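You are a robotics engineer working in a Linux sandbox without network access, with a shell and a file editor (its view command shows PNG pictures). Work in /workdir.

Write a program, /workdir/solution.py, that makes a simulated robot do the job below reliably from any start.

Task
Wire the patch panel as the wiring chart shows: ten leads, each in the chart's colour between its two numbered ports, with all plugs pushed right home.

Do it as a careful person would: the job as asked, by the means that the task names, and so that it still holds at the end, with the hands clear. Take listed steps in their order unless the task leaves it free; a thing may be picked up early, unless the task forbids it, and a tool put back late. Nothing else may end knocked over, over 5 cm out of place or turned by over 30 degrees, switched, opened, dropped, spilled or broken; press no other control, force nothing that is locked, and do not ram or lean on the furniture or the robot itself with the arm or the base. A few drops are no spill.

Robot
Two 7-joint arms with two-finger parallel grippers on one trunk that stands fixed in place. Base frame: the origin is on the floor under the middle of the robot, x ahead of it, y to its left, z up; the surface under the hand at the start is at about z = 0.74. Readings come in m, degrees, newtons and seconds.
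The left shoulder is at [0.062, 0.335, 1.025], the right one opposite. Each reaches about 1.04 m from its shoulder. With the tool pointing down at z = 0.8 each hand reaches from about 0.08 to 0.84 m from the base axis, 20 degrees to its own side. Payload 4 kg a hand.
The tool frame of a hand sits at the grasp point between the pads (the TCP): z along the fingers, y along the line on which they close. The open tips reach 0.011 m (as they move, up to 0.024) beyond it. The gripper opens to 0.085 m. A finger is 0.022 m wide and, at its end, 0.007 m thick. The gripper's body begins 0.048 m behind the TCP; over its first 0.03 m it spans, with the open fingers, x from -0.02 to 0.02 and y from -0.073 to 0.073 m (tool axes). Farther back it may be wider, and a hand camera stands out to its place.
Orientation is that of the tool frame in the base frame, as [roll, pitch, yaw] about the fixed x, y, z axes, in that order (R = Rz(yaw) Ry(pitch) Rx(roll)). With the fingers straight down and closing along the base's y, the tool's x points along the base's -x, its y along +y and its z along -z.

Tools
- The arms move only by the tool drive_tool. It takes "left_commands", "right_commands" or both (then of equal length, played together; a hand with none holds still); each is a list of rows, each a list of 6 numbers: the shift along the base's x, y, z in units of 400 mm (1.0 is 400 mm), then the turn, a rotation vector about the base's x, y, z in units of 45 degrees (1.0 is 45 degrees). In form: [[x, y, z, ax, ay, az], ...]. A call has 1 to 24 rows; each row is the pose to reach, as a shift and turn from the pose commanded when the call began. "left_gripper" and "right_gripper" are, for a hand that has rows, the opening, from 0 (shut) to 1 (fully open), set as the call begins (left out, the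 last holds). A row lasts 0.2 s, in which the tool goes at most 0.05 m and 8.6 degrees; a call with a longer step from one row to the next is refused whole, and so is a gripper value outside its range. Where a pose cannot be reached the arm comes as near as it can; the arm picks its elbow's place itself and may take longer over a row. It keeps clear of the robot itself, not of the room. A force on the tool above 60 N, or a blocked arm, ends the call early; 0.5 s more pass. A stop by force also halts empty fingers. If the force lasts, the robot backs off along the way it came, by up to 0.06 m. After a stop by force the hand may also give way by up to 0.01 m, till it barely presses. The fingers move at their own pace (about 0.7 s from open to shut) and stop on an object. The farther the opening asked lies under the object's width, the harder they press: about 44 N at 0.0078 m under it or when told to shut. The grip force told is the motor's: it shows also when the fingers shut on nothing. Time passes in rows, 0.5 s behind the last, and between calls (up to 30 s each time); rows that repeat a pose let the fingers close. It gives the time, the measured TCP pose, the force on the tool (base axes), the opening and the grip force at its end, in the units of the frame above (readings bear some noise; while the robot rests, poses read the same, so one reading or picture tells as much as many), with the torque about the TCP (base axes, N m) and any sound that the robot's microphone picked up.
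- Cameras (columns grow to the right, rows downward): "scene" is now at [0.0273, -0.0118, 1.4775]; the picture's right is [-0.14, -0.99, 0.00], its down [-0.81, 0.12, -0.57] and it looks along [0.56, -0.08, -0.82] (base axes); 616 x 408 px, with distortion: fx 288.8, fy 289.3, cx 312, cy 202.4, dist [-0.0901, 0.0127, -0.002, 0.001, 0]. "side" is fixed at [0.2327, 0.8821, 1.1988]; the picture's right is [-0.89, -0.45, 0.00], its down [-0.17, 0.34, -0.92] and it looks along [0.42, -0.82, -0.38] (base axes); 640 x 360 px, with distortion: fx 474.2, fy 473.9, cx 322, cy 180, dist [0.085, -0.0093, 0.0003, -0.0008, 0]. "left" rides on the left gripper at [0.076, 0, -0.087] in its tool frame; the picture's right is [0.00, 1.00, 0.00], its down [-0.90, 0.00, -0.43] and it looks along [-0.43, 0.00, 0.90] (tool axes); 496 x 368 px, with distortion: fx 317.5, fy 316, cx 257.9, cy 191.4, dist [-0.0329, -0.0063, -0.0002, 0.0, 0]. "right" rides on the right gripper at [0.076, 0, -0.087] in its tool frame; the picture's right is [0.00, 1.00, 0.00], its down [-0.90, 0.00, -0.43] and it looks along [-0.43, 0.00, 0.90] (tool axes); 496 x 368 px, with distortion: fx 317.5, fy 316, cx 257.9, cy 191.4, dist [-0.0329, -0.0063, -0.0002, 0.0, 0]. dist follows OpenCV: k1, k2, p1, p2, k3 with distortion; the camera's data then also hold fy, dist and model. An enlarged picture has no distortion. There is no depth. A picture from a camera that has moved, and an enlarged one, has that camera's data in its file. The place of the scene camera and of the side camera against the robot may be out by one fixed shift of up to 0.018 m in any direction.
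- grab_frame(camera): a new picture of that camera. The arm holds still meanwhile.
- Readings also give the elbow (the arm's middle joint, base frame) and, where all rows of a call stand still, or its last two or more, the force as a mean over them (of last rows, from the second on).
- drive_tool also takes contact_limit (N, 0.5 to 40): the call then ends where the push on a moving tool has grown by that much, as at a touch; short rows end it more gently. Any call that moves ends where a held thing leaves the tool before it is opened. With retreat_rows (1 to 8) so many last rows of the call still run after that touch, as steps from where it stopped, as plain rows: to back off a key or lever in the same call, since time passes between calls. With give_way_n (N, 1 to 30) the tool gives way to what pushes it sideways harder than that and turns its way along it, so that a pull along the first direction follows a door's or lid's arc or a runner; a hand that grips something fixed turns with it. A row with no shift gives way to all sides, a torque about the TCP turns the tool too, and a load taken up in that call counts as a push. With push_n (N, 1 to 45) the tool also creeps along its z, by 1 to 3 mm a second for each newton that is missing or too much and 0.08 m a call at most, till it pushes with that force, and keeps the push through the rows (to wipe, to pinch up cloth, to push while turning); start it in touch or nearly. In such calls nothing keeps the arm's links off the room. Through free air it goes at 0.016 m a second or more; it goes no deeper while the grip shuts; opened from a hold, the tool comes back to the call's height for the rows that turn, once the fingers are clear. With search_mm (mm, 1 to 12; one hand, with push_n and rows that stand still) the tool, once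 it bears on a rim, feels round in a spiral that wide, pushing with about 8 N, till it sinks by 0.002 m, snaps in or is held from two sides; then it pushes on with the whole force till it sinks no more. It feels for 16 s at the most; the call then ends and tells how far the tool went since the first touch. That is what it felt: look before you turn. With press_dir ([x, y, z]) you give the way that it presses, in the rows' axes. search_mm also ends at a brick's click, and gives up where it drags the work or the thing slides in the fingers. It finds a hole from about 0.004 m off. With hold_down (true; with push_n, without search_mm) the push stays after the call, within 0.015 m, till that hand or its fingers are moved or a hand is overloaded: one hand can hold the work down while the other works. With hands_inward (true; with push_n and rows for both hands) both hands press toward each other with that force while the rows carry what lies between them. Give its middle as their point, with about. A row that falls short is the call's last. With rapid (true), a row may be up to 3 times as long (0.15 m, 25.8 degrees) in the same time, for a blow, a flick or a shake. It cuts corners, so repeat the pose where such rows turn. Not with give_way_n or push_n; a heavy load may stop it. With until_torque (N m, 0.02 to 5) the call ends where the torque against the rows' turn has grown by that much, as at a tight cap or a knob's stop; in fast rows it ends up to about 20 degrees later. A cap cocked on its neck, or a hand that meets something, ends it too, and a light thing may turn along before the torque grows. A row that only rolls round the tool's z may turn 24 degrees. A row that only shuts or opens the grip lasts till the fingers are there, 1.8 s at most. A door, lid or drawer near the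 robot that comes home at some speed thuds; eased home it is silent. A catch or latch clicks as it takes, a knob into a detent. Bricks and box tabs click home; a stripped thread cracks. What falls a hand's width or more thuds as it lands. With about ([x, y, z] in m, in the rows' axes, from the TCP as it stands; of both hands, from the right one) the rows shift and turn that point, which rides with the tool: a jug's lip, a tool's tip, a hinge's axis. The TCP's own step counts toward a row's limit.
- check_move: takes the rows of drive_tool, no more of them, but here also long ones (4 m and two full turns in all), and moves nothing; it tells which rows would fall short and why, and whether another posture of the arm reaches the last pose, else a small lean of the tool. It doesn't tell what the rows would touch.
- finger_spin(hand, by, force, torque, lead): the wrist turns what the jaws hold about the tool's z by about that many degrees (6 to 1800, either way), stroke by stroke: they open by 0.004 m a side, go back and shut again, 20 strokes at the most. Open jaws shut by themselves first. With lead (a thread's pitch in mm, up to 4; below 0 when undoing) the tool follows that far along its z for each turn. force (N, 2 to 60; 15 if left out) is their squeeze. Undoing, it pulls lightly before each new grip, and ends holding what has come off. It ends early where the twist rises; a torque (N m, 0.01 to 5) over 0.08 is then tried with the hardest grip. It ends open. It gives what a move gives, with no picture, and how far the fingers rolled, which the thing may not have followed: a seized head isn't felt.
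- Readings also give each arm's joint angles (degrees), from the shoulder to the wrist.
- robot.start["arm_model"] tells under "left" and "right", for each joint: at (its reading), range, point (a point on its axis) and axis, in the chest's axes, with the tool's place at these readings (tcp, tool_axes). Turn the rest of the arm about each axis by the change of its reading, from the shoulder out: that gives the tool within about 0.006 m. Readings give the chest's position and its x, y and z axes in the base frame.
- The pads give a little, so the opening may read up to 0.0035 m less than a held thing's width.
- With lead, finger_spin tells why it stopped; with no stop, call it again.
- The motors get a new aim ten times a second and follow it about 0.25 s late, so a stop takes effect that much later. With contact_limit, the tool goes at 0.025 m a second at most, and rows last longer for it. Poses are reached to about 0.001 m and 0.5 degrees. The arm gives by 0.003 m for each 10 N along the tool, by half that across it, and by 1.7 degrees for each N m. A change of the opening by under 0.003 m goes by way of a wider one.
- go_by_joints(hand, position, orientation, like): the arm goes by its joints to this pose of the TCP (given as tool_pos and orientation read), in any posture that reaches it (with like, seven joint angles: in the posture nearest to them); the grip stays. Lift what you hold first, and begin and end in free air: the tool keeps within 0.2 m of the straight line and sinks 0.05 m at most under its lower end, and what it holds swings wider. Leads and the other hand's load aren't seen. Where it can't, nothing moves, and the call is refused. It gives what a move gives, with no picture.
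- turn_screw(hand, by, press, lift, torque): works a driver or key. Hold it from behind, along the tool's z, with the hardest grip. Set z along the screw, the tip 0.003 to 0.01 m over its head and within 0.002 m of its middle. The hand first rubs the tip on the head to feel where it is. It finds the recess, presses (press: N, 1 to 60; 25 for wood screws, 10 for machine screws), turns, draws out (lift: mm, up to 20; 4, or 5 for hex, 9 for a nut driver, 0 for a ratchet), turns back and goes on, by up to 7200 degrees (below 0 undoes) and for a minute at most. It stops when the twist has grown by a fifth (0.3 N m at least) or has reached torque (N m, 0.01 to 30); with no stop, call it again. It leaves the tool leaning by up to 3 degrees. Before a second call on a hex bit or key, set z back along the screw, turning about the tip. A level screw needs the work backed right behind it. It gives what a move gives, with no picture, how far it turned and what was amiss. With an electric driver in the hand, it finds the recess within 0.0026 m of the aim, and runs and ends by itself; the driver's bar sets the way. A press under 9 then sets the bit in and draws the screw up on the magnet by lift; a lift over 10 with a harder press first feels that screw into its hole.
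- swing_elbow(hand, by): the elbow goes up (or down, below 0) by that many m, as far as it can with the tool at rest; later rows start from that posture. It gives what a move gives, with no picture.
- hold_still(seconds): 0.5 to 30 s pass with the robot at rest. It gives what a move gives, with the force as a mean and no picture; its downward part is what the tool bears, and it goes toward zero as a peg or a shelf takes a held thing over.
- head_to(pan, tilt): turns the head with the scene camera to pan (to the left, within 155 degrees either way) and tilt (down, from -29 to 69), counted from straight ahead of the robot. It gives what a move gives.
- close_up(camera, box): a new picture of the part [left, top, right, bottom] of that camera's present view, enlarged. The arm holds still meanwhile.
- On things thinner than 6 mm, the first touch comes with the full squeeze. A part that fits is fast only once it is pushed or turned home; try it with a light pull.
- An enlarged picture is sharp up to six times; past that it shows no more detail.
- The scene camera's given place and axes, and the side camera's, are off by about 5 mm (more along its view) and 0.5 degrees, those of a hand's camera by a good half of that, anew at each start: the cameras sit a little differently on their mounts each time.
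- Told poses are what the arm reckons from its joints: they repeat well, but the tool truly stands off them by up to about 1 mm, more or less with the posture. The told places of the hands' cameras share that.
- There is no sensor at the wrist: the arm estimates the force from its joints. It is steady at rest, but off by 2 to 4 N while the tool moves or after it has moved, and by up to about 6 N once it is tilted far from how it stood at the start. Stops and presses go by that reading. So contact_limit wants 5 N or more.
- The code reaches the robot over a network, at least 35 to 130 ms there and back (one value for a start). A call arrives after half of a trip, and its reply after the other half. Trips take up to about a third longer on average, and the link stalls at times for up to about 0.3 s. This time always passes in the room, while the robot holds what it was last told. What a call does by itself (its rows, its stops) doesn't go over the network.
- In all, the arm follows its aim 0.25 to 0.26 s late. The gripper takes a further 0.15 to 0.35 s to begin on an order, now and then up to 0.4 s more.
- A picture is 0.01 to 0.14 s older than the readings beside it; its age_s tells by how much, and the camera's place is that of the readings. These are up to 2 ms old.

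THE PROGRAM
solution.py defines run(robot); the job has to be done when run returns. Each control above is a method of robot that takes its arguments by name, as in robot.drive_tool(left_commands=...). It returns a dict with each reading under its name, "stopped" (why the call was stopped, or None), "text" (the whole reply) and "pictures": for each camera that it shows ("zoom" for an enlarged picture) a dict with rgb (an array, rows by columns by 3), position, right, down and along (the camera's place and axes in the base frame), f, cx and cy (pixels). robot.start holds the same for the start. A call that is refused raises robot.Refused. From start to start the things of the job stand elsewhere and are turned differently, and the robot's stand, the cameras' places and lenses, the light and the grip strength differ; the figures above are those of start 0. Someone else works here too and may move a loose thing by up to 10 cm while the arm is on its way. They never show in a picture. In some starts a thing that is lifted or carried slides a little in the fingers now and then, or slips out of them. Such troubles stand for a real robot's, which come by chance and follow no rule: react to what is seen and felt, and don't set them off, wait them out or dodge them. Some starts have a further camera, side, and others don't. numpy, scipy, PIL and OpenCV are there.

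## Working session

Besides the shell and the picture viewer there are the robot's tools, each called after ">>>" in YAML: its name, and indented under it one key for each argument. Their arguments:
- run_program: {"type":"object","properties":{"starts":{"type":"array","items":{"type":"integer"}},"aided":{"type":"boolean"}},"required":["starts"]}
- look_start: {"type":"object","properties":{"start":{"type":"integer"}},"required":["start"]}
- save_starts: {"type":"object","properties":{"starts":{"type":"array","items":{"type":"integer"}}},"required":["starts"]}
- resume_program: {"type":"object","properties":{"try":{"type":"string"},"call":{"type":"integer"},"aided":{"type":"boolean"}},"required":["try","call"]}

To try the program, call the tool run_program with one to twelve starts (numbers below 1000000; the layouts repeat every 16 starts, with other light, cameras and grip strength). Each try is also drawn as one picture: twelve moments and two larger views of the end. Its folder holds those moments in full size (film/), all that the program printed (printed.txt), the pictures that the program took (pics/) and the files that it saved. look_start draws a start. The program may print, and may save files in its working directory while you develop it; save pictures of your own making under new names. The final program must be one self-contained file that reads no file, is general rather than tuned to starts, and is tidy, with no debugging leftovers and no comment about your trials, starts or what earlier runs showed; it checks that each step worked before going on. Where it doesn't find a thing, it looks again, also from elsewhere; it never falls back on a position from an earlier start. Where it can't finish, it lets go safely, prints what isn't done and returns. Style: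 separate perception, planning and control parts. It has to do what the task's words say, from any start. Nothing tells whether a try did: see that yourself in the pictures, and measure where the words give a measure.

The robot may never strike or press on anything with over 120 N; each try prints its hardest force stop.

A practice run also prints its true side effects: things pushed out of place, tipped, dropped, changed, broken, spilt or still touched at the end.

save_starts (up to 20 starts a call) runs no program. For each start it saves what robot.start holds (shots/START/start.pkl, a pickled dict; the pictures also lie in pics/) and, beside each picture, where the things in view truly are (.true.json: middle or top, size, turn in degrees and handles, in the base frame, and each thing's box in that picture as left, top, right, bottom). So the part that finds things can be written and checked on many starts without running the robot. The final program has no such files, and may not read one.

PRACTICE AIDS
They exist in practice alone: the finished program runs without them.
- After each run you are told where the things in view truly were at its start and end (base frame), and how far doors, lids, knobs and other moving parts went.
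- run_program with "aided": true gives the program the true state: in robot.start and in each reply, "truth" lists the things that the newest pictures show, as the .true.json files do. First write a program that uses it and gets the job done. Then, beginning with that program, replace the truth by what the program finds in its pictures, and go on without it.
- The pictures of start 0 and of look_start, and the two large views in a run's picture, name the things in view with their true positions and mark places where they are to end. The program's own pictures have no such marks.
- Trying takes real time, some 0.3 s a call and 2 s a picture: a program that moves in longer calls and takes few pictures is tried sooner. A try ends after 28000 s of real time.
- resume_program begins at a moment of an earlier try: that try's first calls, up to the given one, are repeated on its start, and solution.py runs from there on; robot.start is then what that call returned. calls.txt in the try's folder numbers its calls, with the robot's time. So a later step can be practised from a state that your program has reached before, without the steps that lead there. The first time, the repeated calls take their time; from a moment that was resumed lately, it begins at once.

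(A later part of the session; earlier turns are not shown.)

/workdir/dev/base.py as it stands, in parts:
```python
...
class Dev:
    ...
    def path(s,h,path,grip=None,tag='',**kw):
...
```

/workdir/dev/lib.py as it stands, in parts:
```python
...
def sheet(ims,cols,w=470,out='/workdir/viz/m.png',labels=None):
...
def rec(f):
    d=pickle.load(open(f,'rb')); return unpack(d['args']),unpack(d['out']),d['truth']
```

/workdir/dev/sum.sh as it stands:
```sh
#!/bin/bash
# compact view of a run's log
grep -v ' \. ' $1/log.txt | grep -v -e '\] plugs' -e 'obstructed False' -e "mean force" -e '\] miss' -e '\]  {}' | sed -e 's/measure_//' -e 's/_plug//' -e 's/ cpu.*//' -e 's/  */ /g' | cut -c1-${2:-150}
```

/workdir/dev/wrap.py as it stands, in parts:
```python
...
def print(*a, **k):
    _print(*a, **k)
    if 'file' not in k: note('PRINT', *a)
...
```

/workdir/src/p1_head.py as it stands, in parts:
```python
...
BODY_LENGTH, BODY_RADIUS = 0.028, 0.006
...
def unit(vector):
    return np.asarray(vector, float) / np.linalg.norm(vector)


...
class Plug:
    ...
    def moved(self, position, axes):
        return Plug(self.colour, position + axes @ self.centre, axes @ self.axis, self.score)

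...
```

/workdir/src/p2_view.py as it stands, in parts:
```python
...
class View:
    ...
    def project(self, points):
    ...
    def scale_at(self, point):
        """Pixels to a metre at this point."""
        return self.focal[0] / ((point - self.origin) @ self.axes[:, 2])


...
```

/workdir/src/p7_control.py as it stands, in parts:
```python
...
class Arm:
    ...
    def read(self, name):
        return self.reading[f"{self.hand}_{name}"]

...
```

View /workdir/viz/m.png

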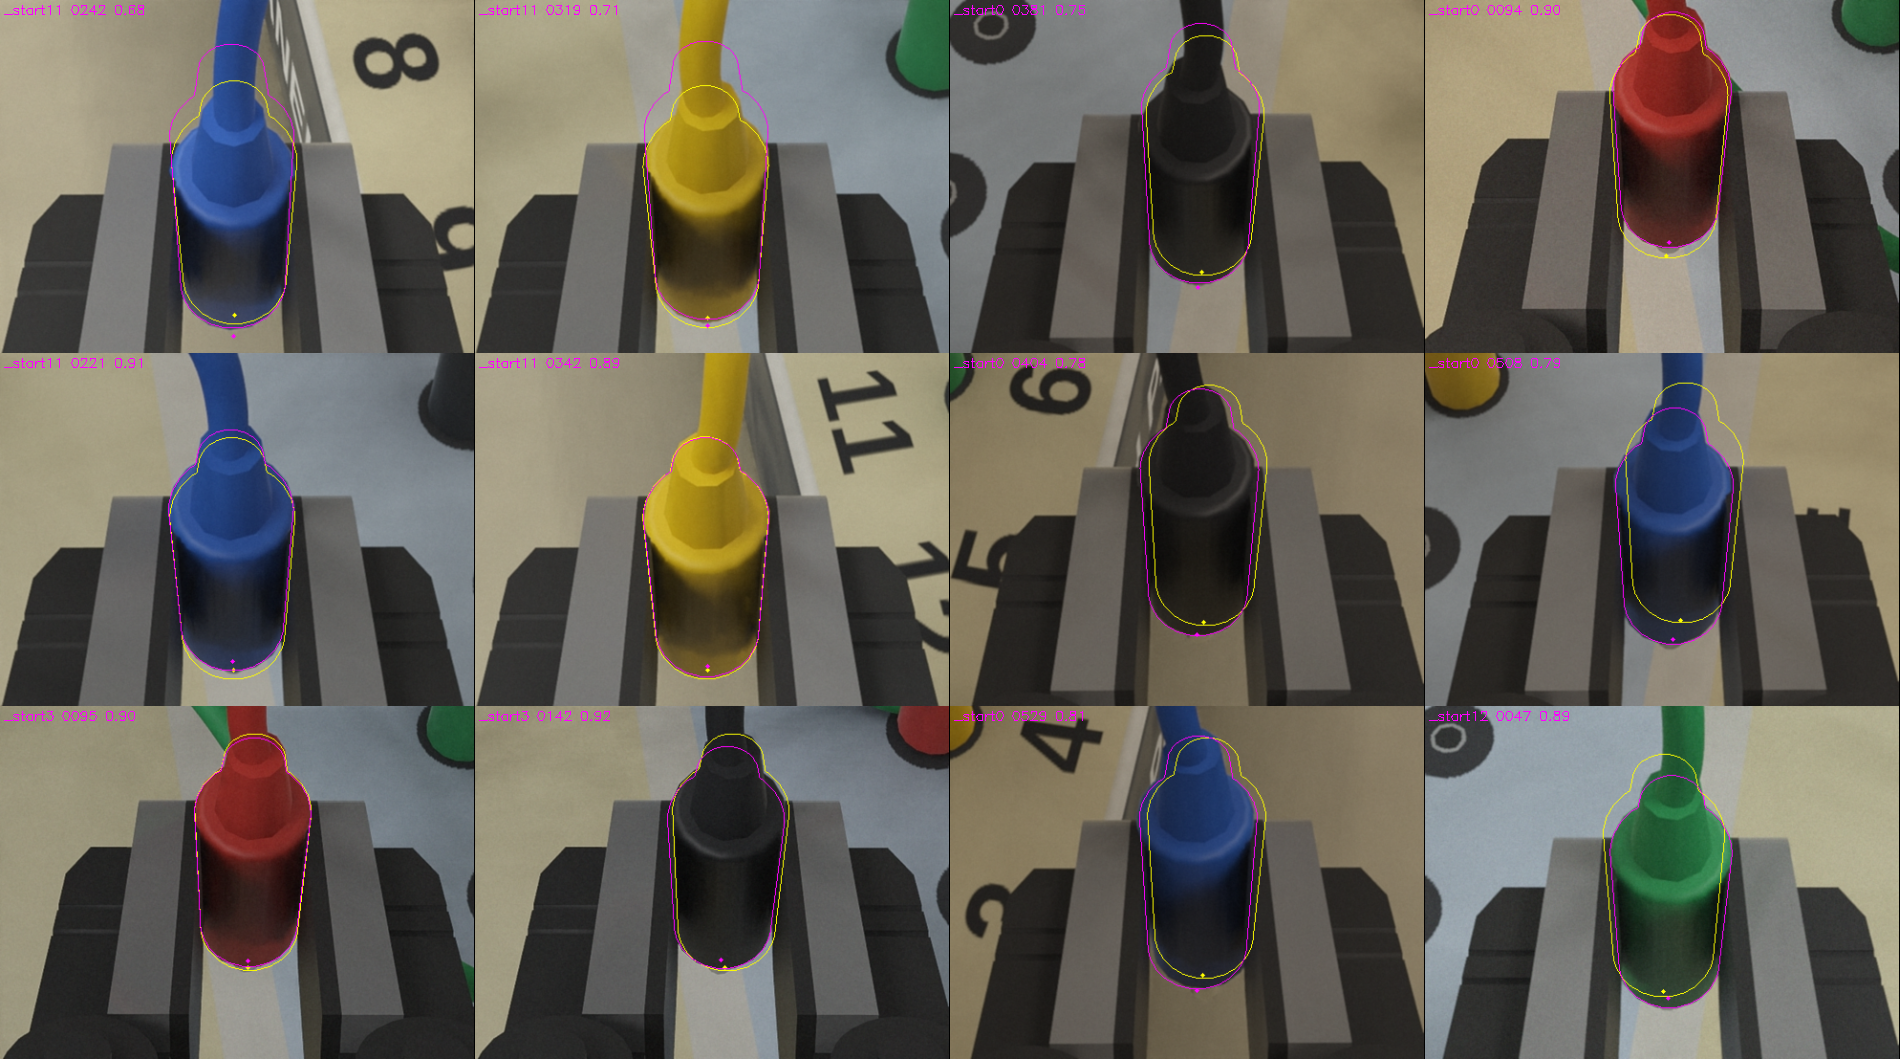

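```bash
cd /workdir && python3 - <<'E'
exec(open('/workdir/dev/lib.py').read())
fs=['0/0101','0/0122','0/0148','0/0389','0/0411','11/0250','11/0327','11/0278','3/0102','3/0319','0/0536','3/0149']
ims=[]
for f in fs:
    a,o,_=rec(f'runs/012_start{f}_measure_seated_plug.pkl'); ims.append(a[0].rgb[...,::-1])
sheet(ims,4,470,labels=fs)
E
ls runs/012_start0 | grep -v pkl; ls runs/012_start0/pics | tail -5; ls runs/012_start0/film
```

```text
calls.txt
film
film.png
log.txt
pics
printed.txt
solution.py
634_zoom.png
636_scene.json
636_scene.png
637_zoom.json
637_zoom.png
00_0s.png
01_45s.png
02_98s.png
03_144s.png
04_219s.png
05_289s.png
06_431s.png
07_563s.png
08_672s.png
09_760s.png
10_891s.png
11_973s.png
```

View /workdir/viz/m.png

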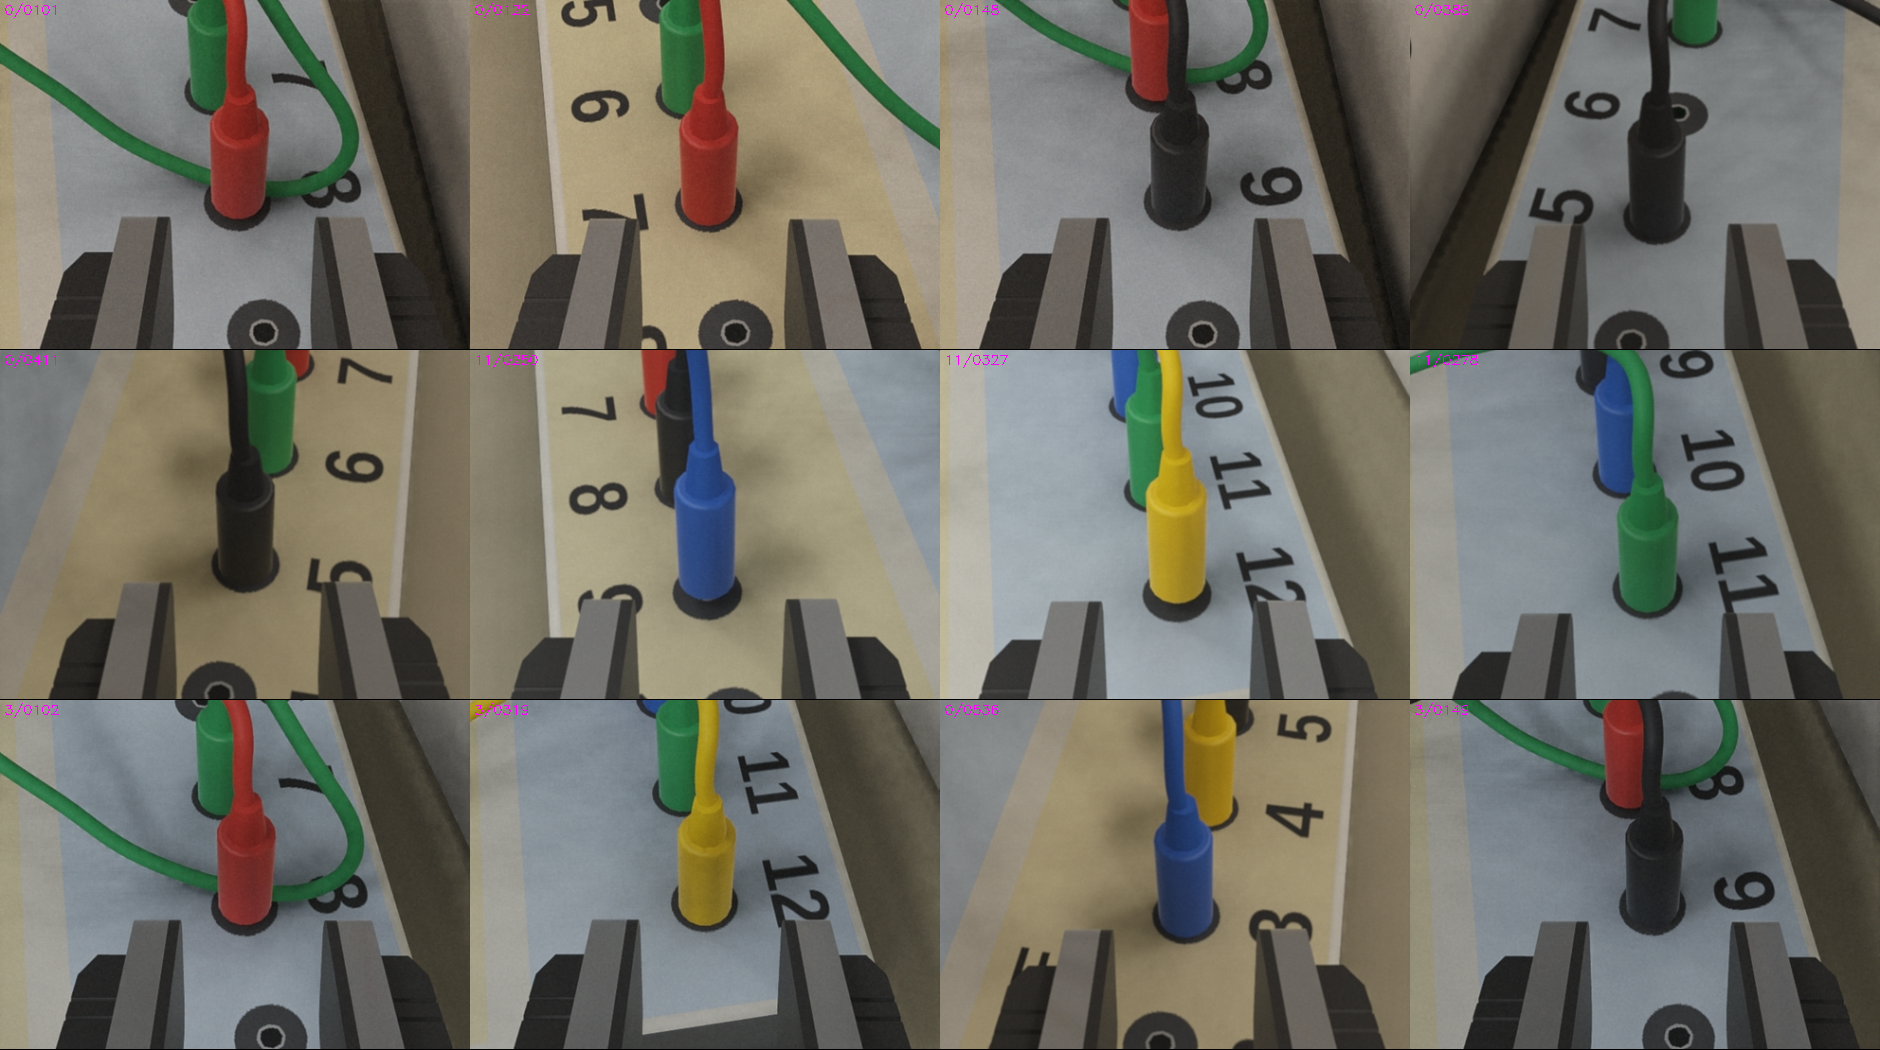

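```bash
cd /workdir && python3 - <<'E'
exec(open('/workdir/dev/lib.py').read())
ims=[];lab=[]
for s in (0,3,11,12):
    fs=sorted(glob.glob(f'runs/012_start{s}/pics/*_scene.png'),key=lambda f:int(os.path.basename(f).split('_')[0]))
    zs=[f.replace(os.path.basename(f),f"{int(os.path.basename(f).split('_')[0])+1:03d}_zoom.png") for f in fs]
    zs=[z for z in zs if os.path.exists(z)]
    print(s,len(zs))
    for k in (1,3,-1):
        ims.append(cv2.imread(zs[k])); lab.append(f'{s} {k}')
sheet(ims,3,620,labels=lab)
E
```

```text
0 11
3 11
11 11
12 4
```

View /workdir/viz/m.png

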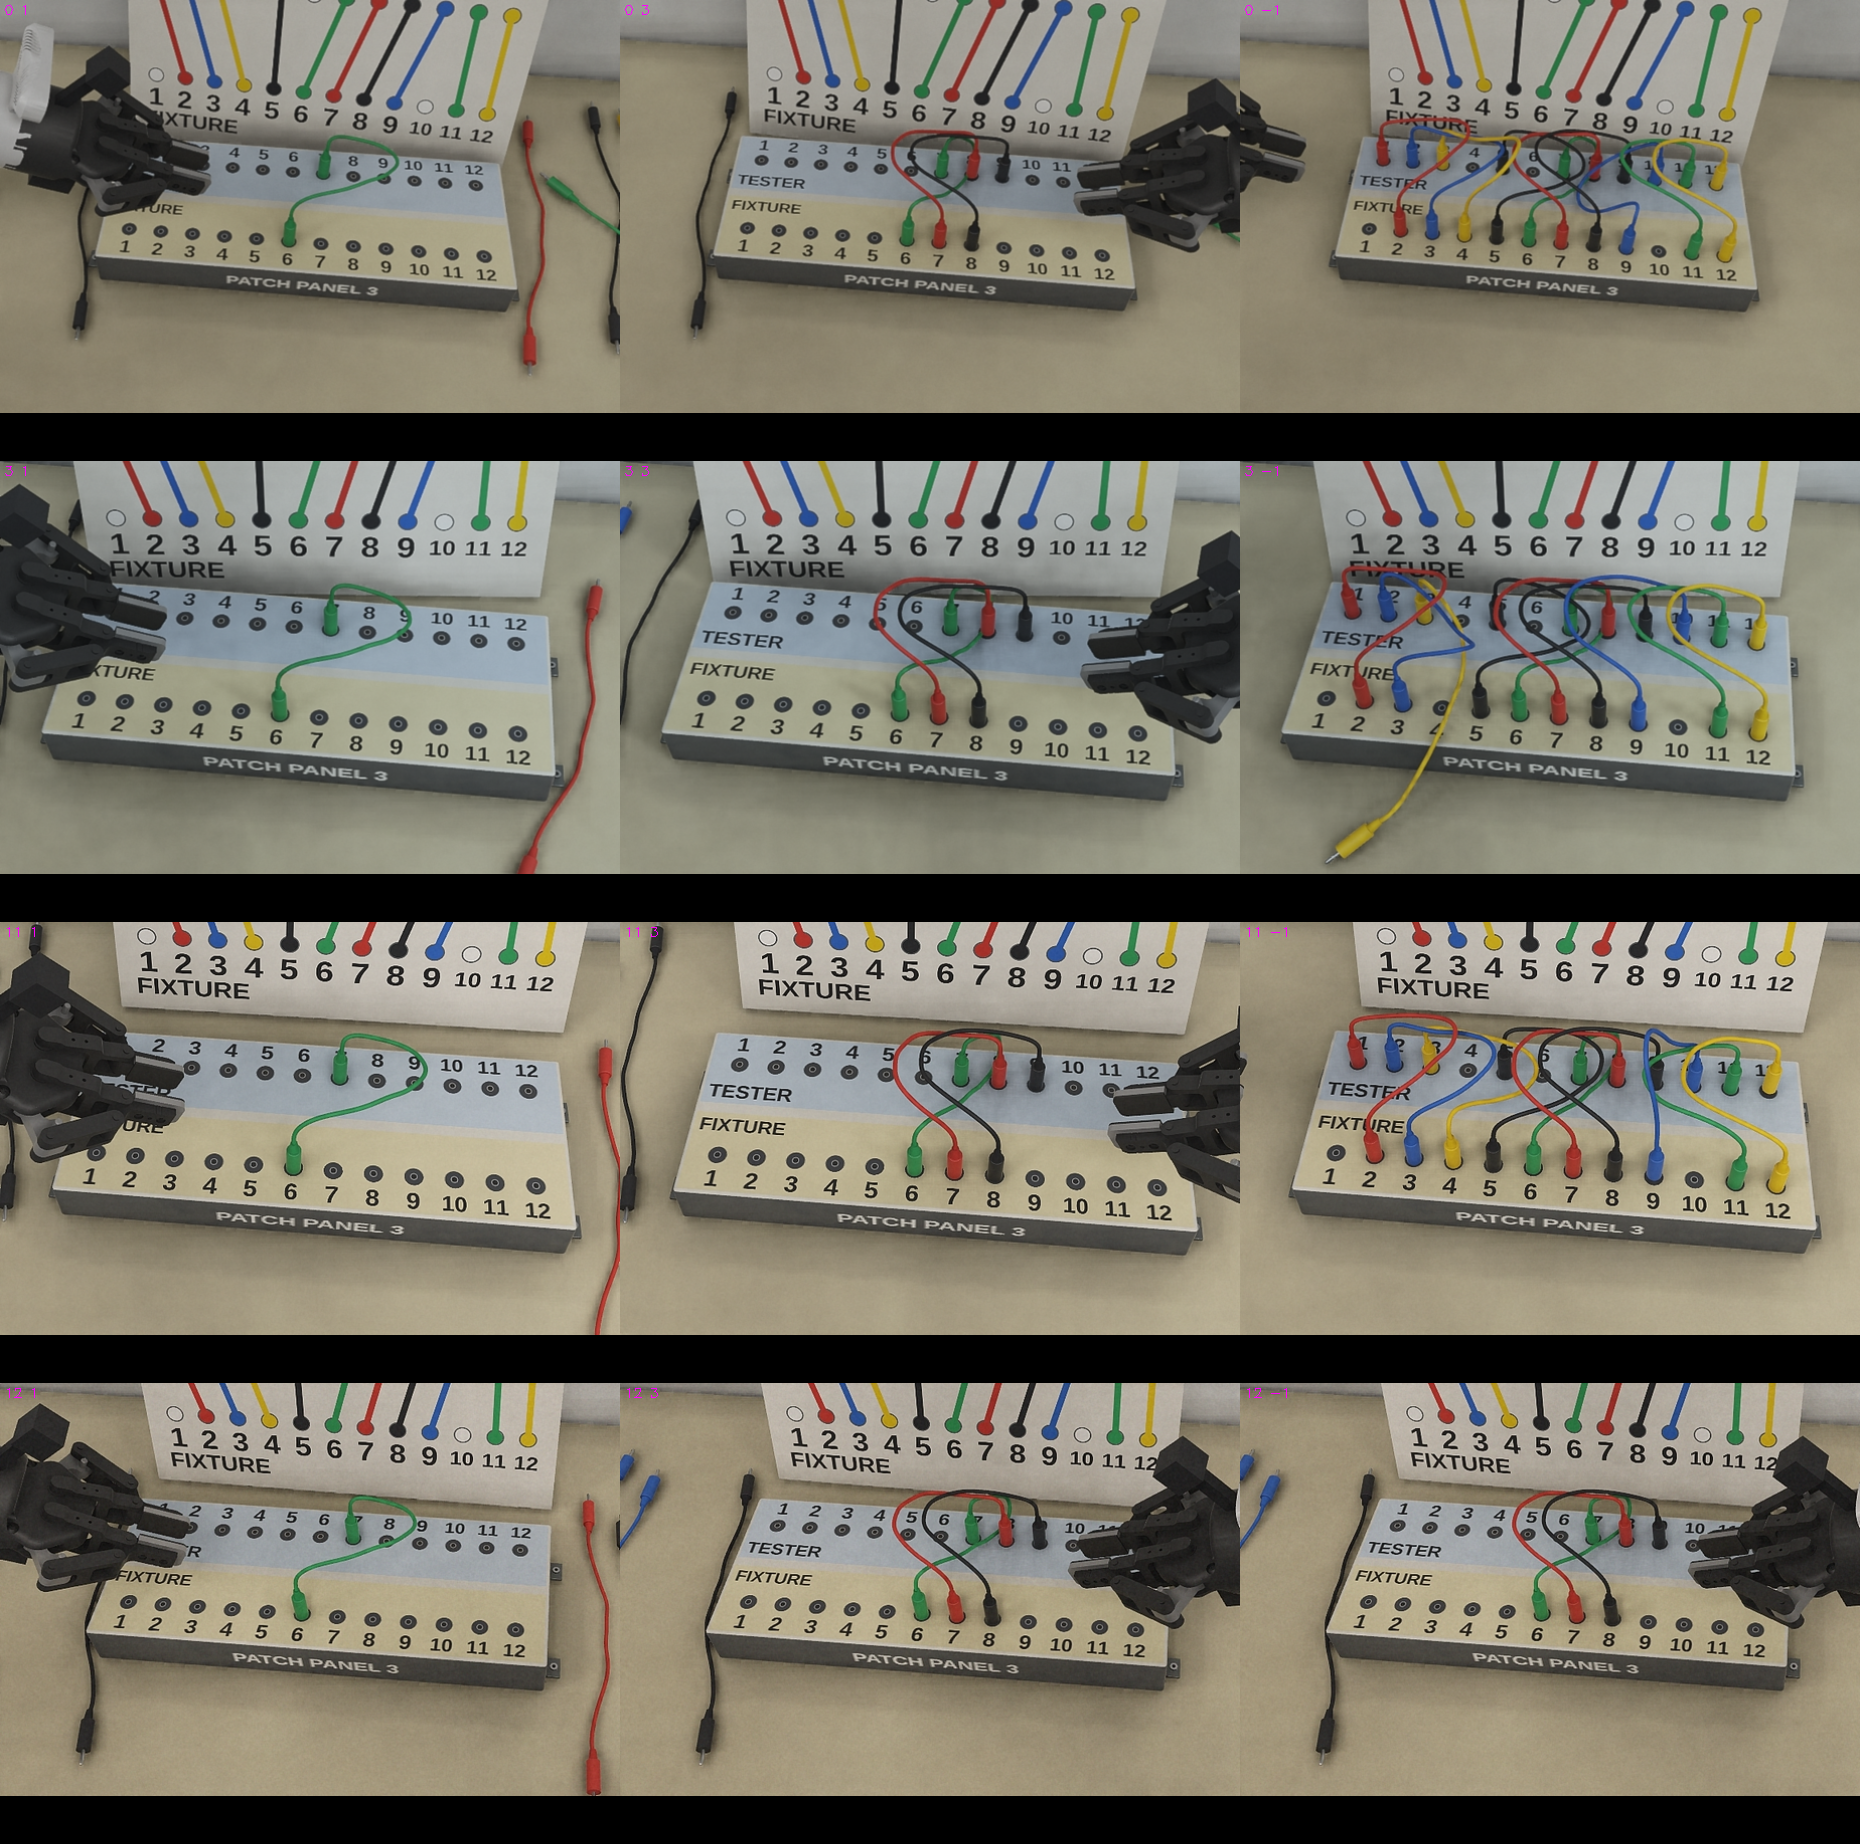

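```bash
cd /workdir && dev/sum.sh runs/012_start3 140 | sed -n '/WIRE left yellow/,/WIRE left blue/p'; sed -n '/^\[20[0-9] /,$p' runs/012_start12/log.txt | cut -c1-200 | head -40; sed -n '/^\[20[89] /,/^\[215 /p' runs/012_start0/log.txt | cut -c1-200; cat dev/kin.py | head -60
```

```text
[392 636s] === WIRE left yellow lead, TESTER 3 to FIXTURE 4 checkpoint 392
[406 658s] lying yellow [ 0.4102 -0.3324 0.7459] az 175 pitch -1 low 0.2 score 0.88 truth-est [ 0.775 -0.7405 0.1116]
[428 702s] lying yellow [ 0.3623 -0.0587 0.7459] az -73 pitch 1 low 0.0 score 0.85 truth-est [-0.9084 -0.413 0.0746]
[438 735s] held yellow score 0.86 dtip ax 0.2 n 0.6 y -0.6 rot 1.1 truth-est [-0.2183 -0.5133 0.6108]
[441 740s] pushed 1 3 True -0.7 [ 0.2237 -0.3877]
[445 744s] seated yellow d [-0.2723 -0.0484 -0.6791] score 0.86 truth-est [-0.8003 0.151 0.2303]
[453 755s] lying yellow [0.3645 0.2321 0.7468] az 137 pitch 6 low -0.3 score 0.88 truth-est [-0.0731 -0.4564 0.3783]
[453 755s] PRINT yellow lead, TESTER 3 to FIXTURE 4: the second plug lies badly
[461 762s] lying yellow [0.3648 0.232 0.7473] az 137 pitch 6 low -0.0 score 0.88 truth-est [-0.2991 -0.33 -0.0575]
[461 762s] PRINT yellow lead, TESTER 3 to FIXTURE 4: the second plug lies badly
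[469 768s] lying yellow [0.3645 0.2322 0.7472] az 137 pitch 6 low -0.1 score 0.88 truth-est [-0.0669 -0.5606 0.0345]
[469 768s] PRINT yellow lead, TESTER 3 to FIXTURE 4: the second plug lies badly
[473 771s] === WIRE left blue lead, TESTER 2 to FIXTURE 3 checkpoint 473
[200 347s]   . drive l [0.3673, 0.3138, 0.7678] F [0.5, 1.1, 1.7] w 0.0276 q [3, 48, -36, 124, 64, 59, 0] {'left_gripper': 0.32941176470588235} 
[201 348s]   . drive l [0.3675, 0.3137, 0.8179] F [-1.2, 0.7, 0.1] w 0.0276 q [0, 41, -41, 123, 57, 64, 7]  
[202 350s]   . drive l [0.3676, 0.3139, 0.9104] F [0.1, 1.1, -0.2] w 0.0276 q [-6, 29, -47, 118, 45, 72, 22]  
[203 354s]   . go_by l [0.4019, 0.5404, 1.0397] F [-0.1, 0.3, -1.2] w 0.0276 q [-91, 42, -100, 99, 44, 80, -12]  
[204 355s]   . drive l [0.4023, 0.5401, 1.04] F [-0.2, 0.7, -1.4] w 0.0276 q [-91, 42, -99, 99, 44, 80, -12]  
[205 360s]   . go_by r [0.3582, 0.1197, 0.9807] F [-0.3, 0.2, -1.5] w 0.0284 q [44, 34, -30, 77, 27, 71, -78]  
[206 360s]   . drive r [0.3582, 0.1195, 0.9809] F [-0.7, 0.2, -1.3] w 0.0284 q [44, 34, -30, 77, 27, 71, -78] {'right_gripper': 0.32941176470588235} 
[207 360s] plugs blue [([0.358, 0.322], 80, 1.24), ([0.411, 0.042], -80, 1.2)]
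[208 366s]   . go_by r [0.3307, 0.3413, 0.9094] F [-1.5, 1.4, 0.6] w 0.0284 q [65, 59, -8, 37, 5, 75, -169]  
[209 368s]   . drive r [0.3309, 0.3414, 0.8485] F [-0.6, 0.6, 0.7] w 0.0284 q [65, 61, -7, 43, 5, 66, -169]  
[210 368s] plugs blue [([0.359, 0.323], 80, 1.25)]
[211 370s]   . drive r [0.3901, 0.3309, 0.8479] F [-1.0, -0.3, -0.2] w 0.0284 q [60, 64, -7, 36, 4, 70, -164]  
[212 370s] measure_lying_plug blue [0.3595 0.3213 0.7458] az 78 pitch 2 low -0.9 score 0.85 truth-est [ 1.0989 -0.282   0.2424] cpu 0.7
[212 370s] obstructed False
[213 372s]   . drive r [0.3569, 0.3112, 0.7804] F [-1.2, 0.3, -0.5] w 0.0284 q [58, 54, -7, 80, -8, 19, -156] {'right_gripper': 0.32941176470588235} 
[214 374s]   . drive r [0.3572, 0.3115, 0.7675] F [-0.8, 1.0, 0.2] w 0.0284 q [58, 56, -7, 80, -8, 18, -155] {'contact_limit': 9.0} 
[215 375s]   . drive r [0.3571, 0.3113, 0.7673] F [-0.5, 0.9, 0.1] w 0.012 q [58, 56, -7, 80, -8, 18, -155] {'right_gripper': 0.0} 
[216 379s]   . drive r [0.3601, 0.2891, 1.039] F [-1.5, 0.7, -0.1] w 0.012 q [64, 63, 3, 1, -5, 110, -166]  {'right hand out of reach, approached as far as the arm can': 'row 11 (row 11: joint 4 at it
[217 380s]   . drive r [0.3599, 0.2877, 1.044] F [-0.8, 2.3, -0.2] w 0.012 q [63, 63, 3, 1, -5, 111, -166]  {'right hand out of reach, approached as far as the arm can': 'row 1 (row 1: joint 4 at its 
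[217 380s] PRINT blue lead, TESTER 10 to FIXTURE 9: the right arm fell short of its aim
[218 381s]   . drive r [0.3599, 0.2877, 1.044] F [-0.5, 2.0, -0.2] w 0.0284 q [63, 63, 3, 1, -5, 111, -166] {'right_gripper': 0.32941176470588235} {'heard': 'thud'}
[219 382s]   . drive r [0.359, 0.2863, 1.0481] F [-0.8, 1.0, -0.7] w 0.0284 q [63, 63, 3, 1, -5, 111, -166]  {'right hand out of reach, approached as far as the arm can': 'row 1 (row 1: joint 4 at its
[220 383s]   . drive r [0.3584, 0.286, 1.0519] F [0.0, 0.7, -0.6] w 0.0284 q [63, 62, 3, 1, -5, 111, -166]  {'right hand out of reach, approached as far as the arm can': 'row 1 (row 1: joint 4 at its 
[208 356s] measure_lying_plug blue [0.4157 0.12   0.7455] az 75 pitch -0 low -0.7 score 0.78 truth-est [-0.272   2.0604  0.5088] cpu 1.6
[208 356s] obstructed False
[209 364s]   . drive r [0.4096, 0.1087, 0.8093] F [-3.1, 1.4, -0.4] w 0.0284 q [29, 42, -19, 108, -37, 11, -96] {'right_gripper': 0.32941176470588235} 
[210 365s]   . drive r [0.4125, 0.1086, 0.7801] F [-0.4, 0.3, -0.2] w 0.0284 q [28, 46, -22, 110, -44, 1, -101] {'right_gripper': 0.32941176470588235} 
[211 366s]   . drive r [0.4129, 0.1089, 0.7665] F [-1.5, 1.4, 1.9] w 0.0284 q [26, 48, -24, 110, -44, -1, -101] {'contact_limit': 9.0} 
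[212 368s]   . drive r [0.4129, 0.1089, 0.7666] F [-2.6, 2.1, 0.6] w 0.0121 q [26, 48, -24, 110, -44, -1, -101] {'right_gripper': 0.0} 
[213 371s]   . drive r [0.4106, 0.0828, 1.0664] F [-1.5, 1.4, -0.6] w 0.0121 q [61, 29, 24, 65, -14, 83, -145]  
[213 371s] REFUSED go_by_joints it found no way there; nothing moved
[213 371s] PRINT blue lead, TESTER 10 to FIXTURE 9: it found no way there; nothing moved
[214 372s]   . drive r [0.4106, 0.083, 1.0662] F [0.1, 1.5, -1.8] w 0.0275 q [61, 29, 24, 65, -14, 83, -145] {'right_gripper': 0.32941176470588235} {'heard': 'thud'}
[215 373s]   . drive r [0.4105, 0.0828, 1.1164] F [-0.4, 1.5, 0.8] w 0.0275 q [60, 29, 24, 56, -14, 92, -146]  
exec(open('/workdir/dev/lib.py').read())
start=pickle.load(open('/workdir/shots/0/start.pkl','rb'))
exec(open('/workdir/dev/fk.py').read())
def track(K,q,poses):
    p,R=K.forward(q)[:2]; Q=[q]
    for pose in rows_through((p,R),poses,0.015,3.5):
        q=q.copy()
        for it in range(3):
            p,R,P,X=K.forward(q); e=np.r_[pose[0]-p,0.3*Rotation.from_matrix(pose[1]@R.T).as_rotvec()]
            J=np.vstack([np.cross(X,p-P).T,0.3*X.T]); q+=np.degrees(J.T@np.linalg.solve(J@J.T+1e-4*np.eye(6),e))
        Q.append(q)
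    return np.array(Q)
def summ(Q): return np.r_[np.abs(Q).max(0),np.abs(Q[:,1]).min(),np.abs(np.diff(Q,axis=0)).max()]
if __name__=='__main__':
  for hand,s in SIDES.items():
    K=Kinematics(start,hand); F=FK(start,hand)
    if len(sys.argv)>1: K.elbow_way=heading(90*s,-float(sys.argv[1]))
    res={}
    def go(name,path,tag):
        q=K.posture(path[0])
        if q is None: print('no posture',name,hand,tag); return
        assert np.linalg.norm(F.forward(q)[0]-path[0][0])<0.03,(q,F.forward(q)[0],path[0][0]); Q=track(F,q,path); r=summ(Q); res.setdefault(name,[]).append(r)
        if r[[0,2,4,6]].max()>165 or r[3]>142 or r[8]>15 or r[1]>120 or r[5]>114: print(name,hand,tag,r.round(),Q[0].round(),Q[-1].round())
    for xc in (0.477,0.637):
      for yc in (-0.07,0.2):
        P=Panel(np.array([xc,yc,0.785]),0.0)
        for port,pl in (((7,(-0.19,0.25,180)),(7,(-0.08,0.3,200)),(1,(-0.08,0.48,160)),(2,(-0.19,0.42,195)),(3,(-0.16,0.14,90))) if s>0 else ((8,(-0.19,0.25,180)),(8,(-0.08,0.3,200)),(12,(-0.08,0.48,160)),(12,(-0.19,0.42,195)),(10,(-0.16,0.14,90)))):
            plug=Plug('red',P.point(pl[0],pl[1]*s,-0.039),heading(pl[2]*s)); g=plugging_grasp(plug); tag=(xc,yc,port,pl)
            R=plugging_axes(g.held,P,s)
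            go('lift',[raised(g.pose,0.06),g.pose]+lift_path(g.pose,g.held,P),tag)
            go('lay',laying_path(g.held,P,port,s)+[holding(g.held,P.socket(1,port),R)],tag)
            p2=Plug('red',P.point(-0.14,P.local(P.socket(1,port))[1]+0.02*s,-0.03),heading(165*s,28)); g2=plugging_grasp(p2)
            go('second',[raised(g2.pose,0.06),g2.pose]+closing_path(g2.pose,g2.held,P,port,s)+[holding(g2.held,P.socket(0,port),R)],tag)
            u=next(m for m in moving_grasps(plug,0.002) if K.posture(m.pose) is not None)
            go('ulift',[raised(u.pose,0.06),u.pose]+lift_path(u.pose,u.held,P),tag)
        for az,k in ((180,0),(0,0),(180,3),(0,4)):
            u=moving_grasps(Plug('red',P.point(-0.1,0.3*s,-0.039),heading(az)),0.004)[k]; sp=staging_path(u.held,P,s); go('stage',sp,(xc,yc,az,k))
            assert u.held.moved(*sp[-1]).axis[1]*s>0.999,(az,k,u.held.moved(*sp[-1]).axis)
    for k,v in res.items(): v=np.array(v); print(hand,k,v.max(0).round(),'minj2',v[:,7].min().round())
```

```bash
cd /workdir && cat > /tmp/rim.py <<'E'
exec(open('/workdir/dev/lib.py').read())
def find_rim(view, centre, axis, radius, sign, reach):
    """Where the near half of a round edge is: the pixel of its middle, and the edge's contrast.

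    `sign` is 1 if the picture is brighter outside the edge, and -1 if it is darker there."""
    towards = unit(np.cross(axis, np.cross(view.origin - centre, axis)))
    angles = np.radians(np.linspace(-65.0, 65.0, 27))
    spokes = np.outer(np.cos(angles), towards) + np.outer(np.sin(angles), np.cross(axis, towards))
    scale = view.scale_at(centre)
    light = np.log(cv2.GaussianBlur(view.rgb.max(-1).astype(np.float32), (0, 0), 0.00012 * scale) + 8.0)
    offsets = np.stack(np.meshgrid(*(np.arange(-span, span + 1e-6, 0.0001) for span in reach)), -1).reshape(-1, 2)
    inner, outer = (cv2.remap(light, (view.project(centre + spokes * (radius + gap)) + offsets[:, None] * scale).astype(np.float32),
                              None, cv2.INTER_LINEAR, borderMode=cv2.BORDER_REPLICATE) for gap in (-0.0003, 0.0003))
    contrast = np.arcsinh(sign * (outer - inner) / 0.1).mean(1)
    best = np.argmax(contrast)
    far = np.abs(offsets[:,1]-offsets[best,1])>0.0012
    return view.project(centre) + offsets[best] * scale, contrast[best], offsets[best], contrast[far].max()
if __name__=='__main__':
  for s in (0,3,11,12):
    for f in sorted(glob.glob(f'runs/012_start{s}/*held*.pkl')):
        (v,pose,e),o,tr=rec(f); p=e.moved(*pose)
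        a=find_rim(v,p.face,p.axis,BODY_RADIUS,1,(0.002,0.007)); b=find_rim(v,p.centre-p.axis*BODY_LENGTH/2,p.axis,BODY_RADIUS,-1,(0.002,0.007))
        print(s,os.path.basename(f)[:4],f'{e.colour:7s} front {a[2][0]*1e3:5.1f} {a[2][1]*1e3:5.1f} c {a[1]:.2f}/{a[3]:.2f}  rear {b[2][0]*1e3:5.1f} {b[2][1]*1e3:5.1f} c {b[1]:.2f}/{b[3]:.2f}   diff {(a[2][1]-b[2][1])*1e3:5.1f}')
E
python3 /tmp/rim.py
```

```text
0 0045 green   front  -1.0   1.8 c 2.28/1.10  rear  -1.0   1.6 c 2.21/1.12   diff   0.2
0 0066 green   front  -0.8   0.9 c 2.27/1.03  rear  -1.0  -0.2 c 2.17/1.17   diff   1.1
0 0094 red     front   0.4  -1.3 c 1.95/0.99  rear   0.3  -0.8 c 2.17/1.33   diff  -0.5
0 0115 red     front   0.5  -0.7 c 1.39/1.00  rear   0.2  -1.4 c 1.96/1.53   diff   0.7
0 0141 black   front   0.5   0.3 c 2.81/0.76  rear   0.7   0.4 c 2.03/0.59   diff  -0.1
0 0162 black   front   0.2  -0.6 c 2.45/0.86  rear   0.6  -1.9 c 2.04/0.57   diff   1.3
0 0235 blue    front   1.0   0.6 c 2.22/1.17  rear   0.7   0.3 c 2.33/1.29   diff   0.3
0 0258 blue    front   0.7   0.1 c 2.03/1.23  rear   0.2  -1.0 c 2.16/1.36   diff   1.1
0 0285 green   front   0.6  -1.4 c 2.35/0.98  rear   0.2  -1.4 c 2.02/1.49   diff   0.0
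0 0306 green   front   1.0   0.0 c 2.06/1.09  rear   0.4  -0.7 c 2.30/1.15   diff   0.7
0 0332 yellow  front   0.5   0.2 c 1.41/1.26  rear   0.4   0.1 c 2.21/1.44   diff   0.1
0 0353 yellow  front   0.4  -0.5 c 1.22/1.13  rear   0.3  -0.8 c 2.11/1.48   diff   0.3
0 0381 black   front  -0.5   0.9 c 2.70/0.66  rear  -1.0   1.3 c 1.69/0.55   diff  -0.4
0 0404 black   front  -0.8   1.1 c 2.53/0.67  rear  -1.3  -0.1 c 1.82/0.48   diff   1.2
0 0461 yellow  front  -1.2  -1.8 c 1.45/1.43  rear  -0.9   0.8 c 2.23/1.42   diff  -2.6
0 0482 yellow  front  -0.6  -1.9 c 1.24/1.17  rear  -0.8   0.6 c 2.21/1.40   diff  -2.5
0 0508 blue    front  -1.2   2.5 c 2.31/1.13  rear  -1.2   2.0 c 2.27/1.31   diff   0.5
0 0529 blue    front  -0.3   1.2 c 2.25/1.22  rear  -1.0  -0.5 c 1.88/1.42   diff   1.7
0 0555 red     front  -0.6   0.1 c 1.91/1.19  rear  -0.4   0.2 c 2.27/1.39   diff  -0.1
0 0576 red     front  -0.2   0.7 c 1.62/1.16  rear  -0.8   0.0 c 2.07/1.33   diff   0.7
3 0046 green   front  -0.9   1.4 c 2.37/1.15  rear  -0.9   1.2 c 2.25/1.15   diff   0.2
3 0067 green   front  -0.5   1.3 c 2.32/1.00  rear  -0.5   0.9 c 2.20/1.10   diff   0.4
3 0095 red     front   0.0  -0.4 c 1.97/1.21  rear   0.0  -0.3 c 2.37/1.21   diff  -0.1
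3 0116 red     front   0.4  -2.9 c 1.19/1.17  rear  -0.2  -0.6 c 2.39/1.22   diff  -2.3
3 0142 black   front  -0.4  -0.3 c 2.73/0.79  rear  -0.2  -0.6 c 2.06/0.62   diff   0.3
3 0163 black   front  -0.3  -0.2 c 2.54/0.73  rear  -0.3  -1.1 c 2.07/0.79   diff   0.9
3 0218 blue    front  -0.1   0.1 c 1.98/1.07  rear  -0.1  -0.2 c 2.43/1.35   diff   0.3
3 0239 blue    front   0.4  -1.0 c 1.46/1.27  rear  -0.7  -2.1 c 2.10/1.77   diff   1.1
3 0265 green   front  -0.5  -0.4 c 2.32/1.03  rear  -0.5  -0.3 c 2.39/1.28   diff  -0.1
3 0286 green   front   0.1  -0.4 c 1.81/1.11  rear  -0.5  -1.2 c 2.28/1.35   diff   0.8
3 0312 yellow  front  -0.3  -0.1 c 1.62/1.40  rear  -0.2   0.1 c 2.44/1.50   diff  -0.2
3 0333 yellow  front  -0.1  -0.6 c 1.00/0.99  rear  -0.6  -1.2 c 2.07/1.74   diff   0.6
3 0361 black   front  -0.6   1.1 c 2.76/0.71  rear  -0.7   0.9 c 1.73/0.47   diff   0.2
3 0382 black   front  -0.1   1.0 c 2.55/0.70  rear  -0.3   0.1 c 1.83/0.49   diff   0.9
3 0438 yellow  front  -0.1  -0.1 c 1.51/1.33  rear  -0.6  -0.3 c 2.20/1.38   diff   0.2
3 0491 blue    front  -0.8   1.6 c 2.33/1.39  rear  -0.7   0.5 c 2.30/1.25   diff   1.1
3 0512 blue    front  -0.4   1.3 c 2.09/1.18  rear  -0.3   0.7 c 2.27/1.26   diff   0.6
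3 0539 red     front   0.2   0.5 c 1.71/1.32  rear  -0.3   0.3 c 2.31/1.25   diff   0.2
3 0560 red     front  -0.7   1.0 c 1.70/1.31  rear  -0.7   0.2 c 2.26/1.22   diff   0.8
11 0047 green   front  -0.5   1.4 c 2.43/1.10  rear  -0.6   0.6 c 2.26/1.15   diff   0.8
11 0068 green   front  -0.4   0.9 c 2.20/1.13  rear  -0.5  -0.1 c 2.21/1.15   diff   1.0
11 0096 red     front  -0.4  -0.6 c 2.00/1.13  rear  -0.1  -0.6 c 2.31/1.37   diff   0.0
11 0117 red     front   0.1  -0.5 c 1.56/1.09  rear   0.0  -0.9 c 2.33/1.36   diff   0.4
11 0144 black   front  -0.1  -1.6 c 2.83/0.73  rear   0.5  -1.9 c 2.00/0.66   diff   0.3
11 0165 black   front   0.1  -0.7 c 2.60/0.81  rear   0.2  -1.2 c 2.06/0.57   diff   0.5
11 0221 blue    front  -0.1  -0.9 c 2.10/1.32  rear  -0.1  -1.2 c 2.32/1.43   diff   0.3
11 0242 blue    front  -0.3   0.6 c 1.69/1.22  rear  -0.1   0.7 c 2.35/1.38   diff  -0.1
11 0271 green   front  -0.4  -1.0 c 2.18/1.36  rear  -0.2  -1.0 c 2.39/1.27   diff   0.0
11 0292 green   front  -0.4  -0.6 c 2.11/1.05  rear  -0.2  -0.8 c 2.28/1.27   diff   0.2
11 0319 yellow  front   0.0  -3.5 c 1.45/1.43  rear   0.2  -0.9 c 2.38/1.53   diff  -2.6
11 0342 yellow  front   0.5  -2.6 c 1.30/1.24  rear   0.1  -0.3 c 2.44/1.50   diff  -2.3
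11 0370 black   front  -0.4   0.8 c 2.81/0.69  rear  -0.7   1.1 c 1.74/0.46   diff  -0.3
11 0391 black   front  -0.3   1.1 c 2.61/0.71  rear  -0.6   0.0 c 1.89/0.52   diff   1.1
11 0447 yellow  front  -0.3   1.5 c 1.47/1.37  rear  -0.4   0.9 c 2.30/1.42   diff   0.6
11 0470 yellow  front  -0.3   1.5 c 1.78/1.20  rear   0.0   1.7 c 1.95/1.57   diff  -0.2
11 0497 blue    front  -0.4   1.2 c 2.42/1.33  rear  -0.2   0.7 c 2.31/1.34   diff   0.5
11 0518 blue    front  -0.3   1.3 c 2.44/1.05  rear  -0.6   0.2 c 2.09/1.30   diff   1.1
11 0545 red     front   0.0   0.6 c 2.02/1.42  rear  -0.3   0.7 c 2.31/1.37   diff  -0.1
11 0566 red     front  -0.6   1.0 c 1.83/1.06  rear  -0.6   0.5 c 2.23/1.33   diff   0.5
12 0047 green   front   0.7   1.3 c 2.36/1.08  rear   0.8   1.3 c 2.28/1.14   diff   0.0
12 0068 green   front   0.8   1.5 c 2.32/0.99  rear   1.0   1.0 c 1.97/1.53   diff   0.5
12 0096 red     front   0.1   0.1 c 1.84/1.03  rear   0.2   0.1 c 2.18/1.44   diff   0.0
12 0117 red     front   0.2  -0.4 c 1.41/1.10  rear   0.0  -1.0 c 1.92/1.59   diff   0.6
12 0144 black   front  -0.1  -0.6 c 2.74/0.82  rear   0.2  -0.1 c 1.91/0.57   diff  -0.5
12 0165 black   front   0.4  -0.4 c 2.47/0.89  rear   0.5  -1.3 c 1.97/0.52   diff   0.9
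```

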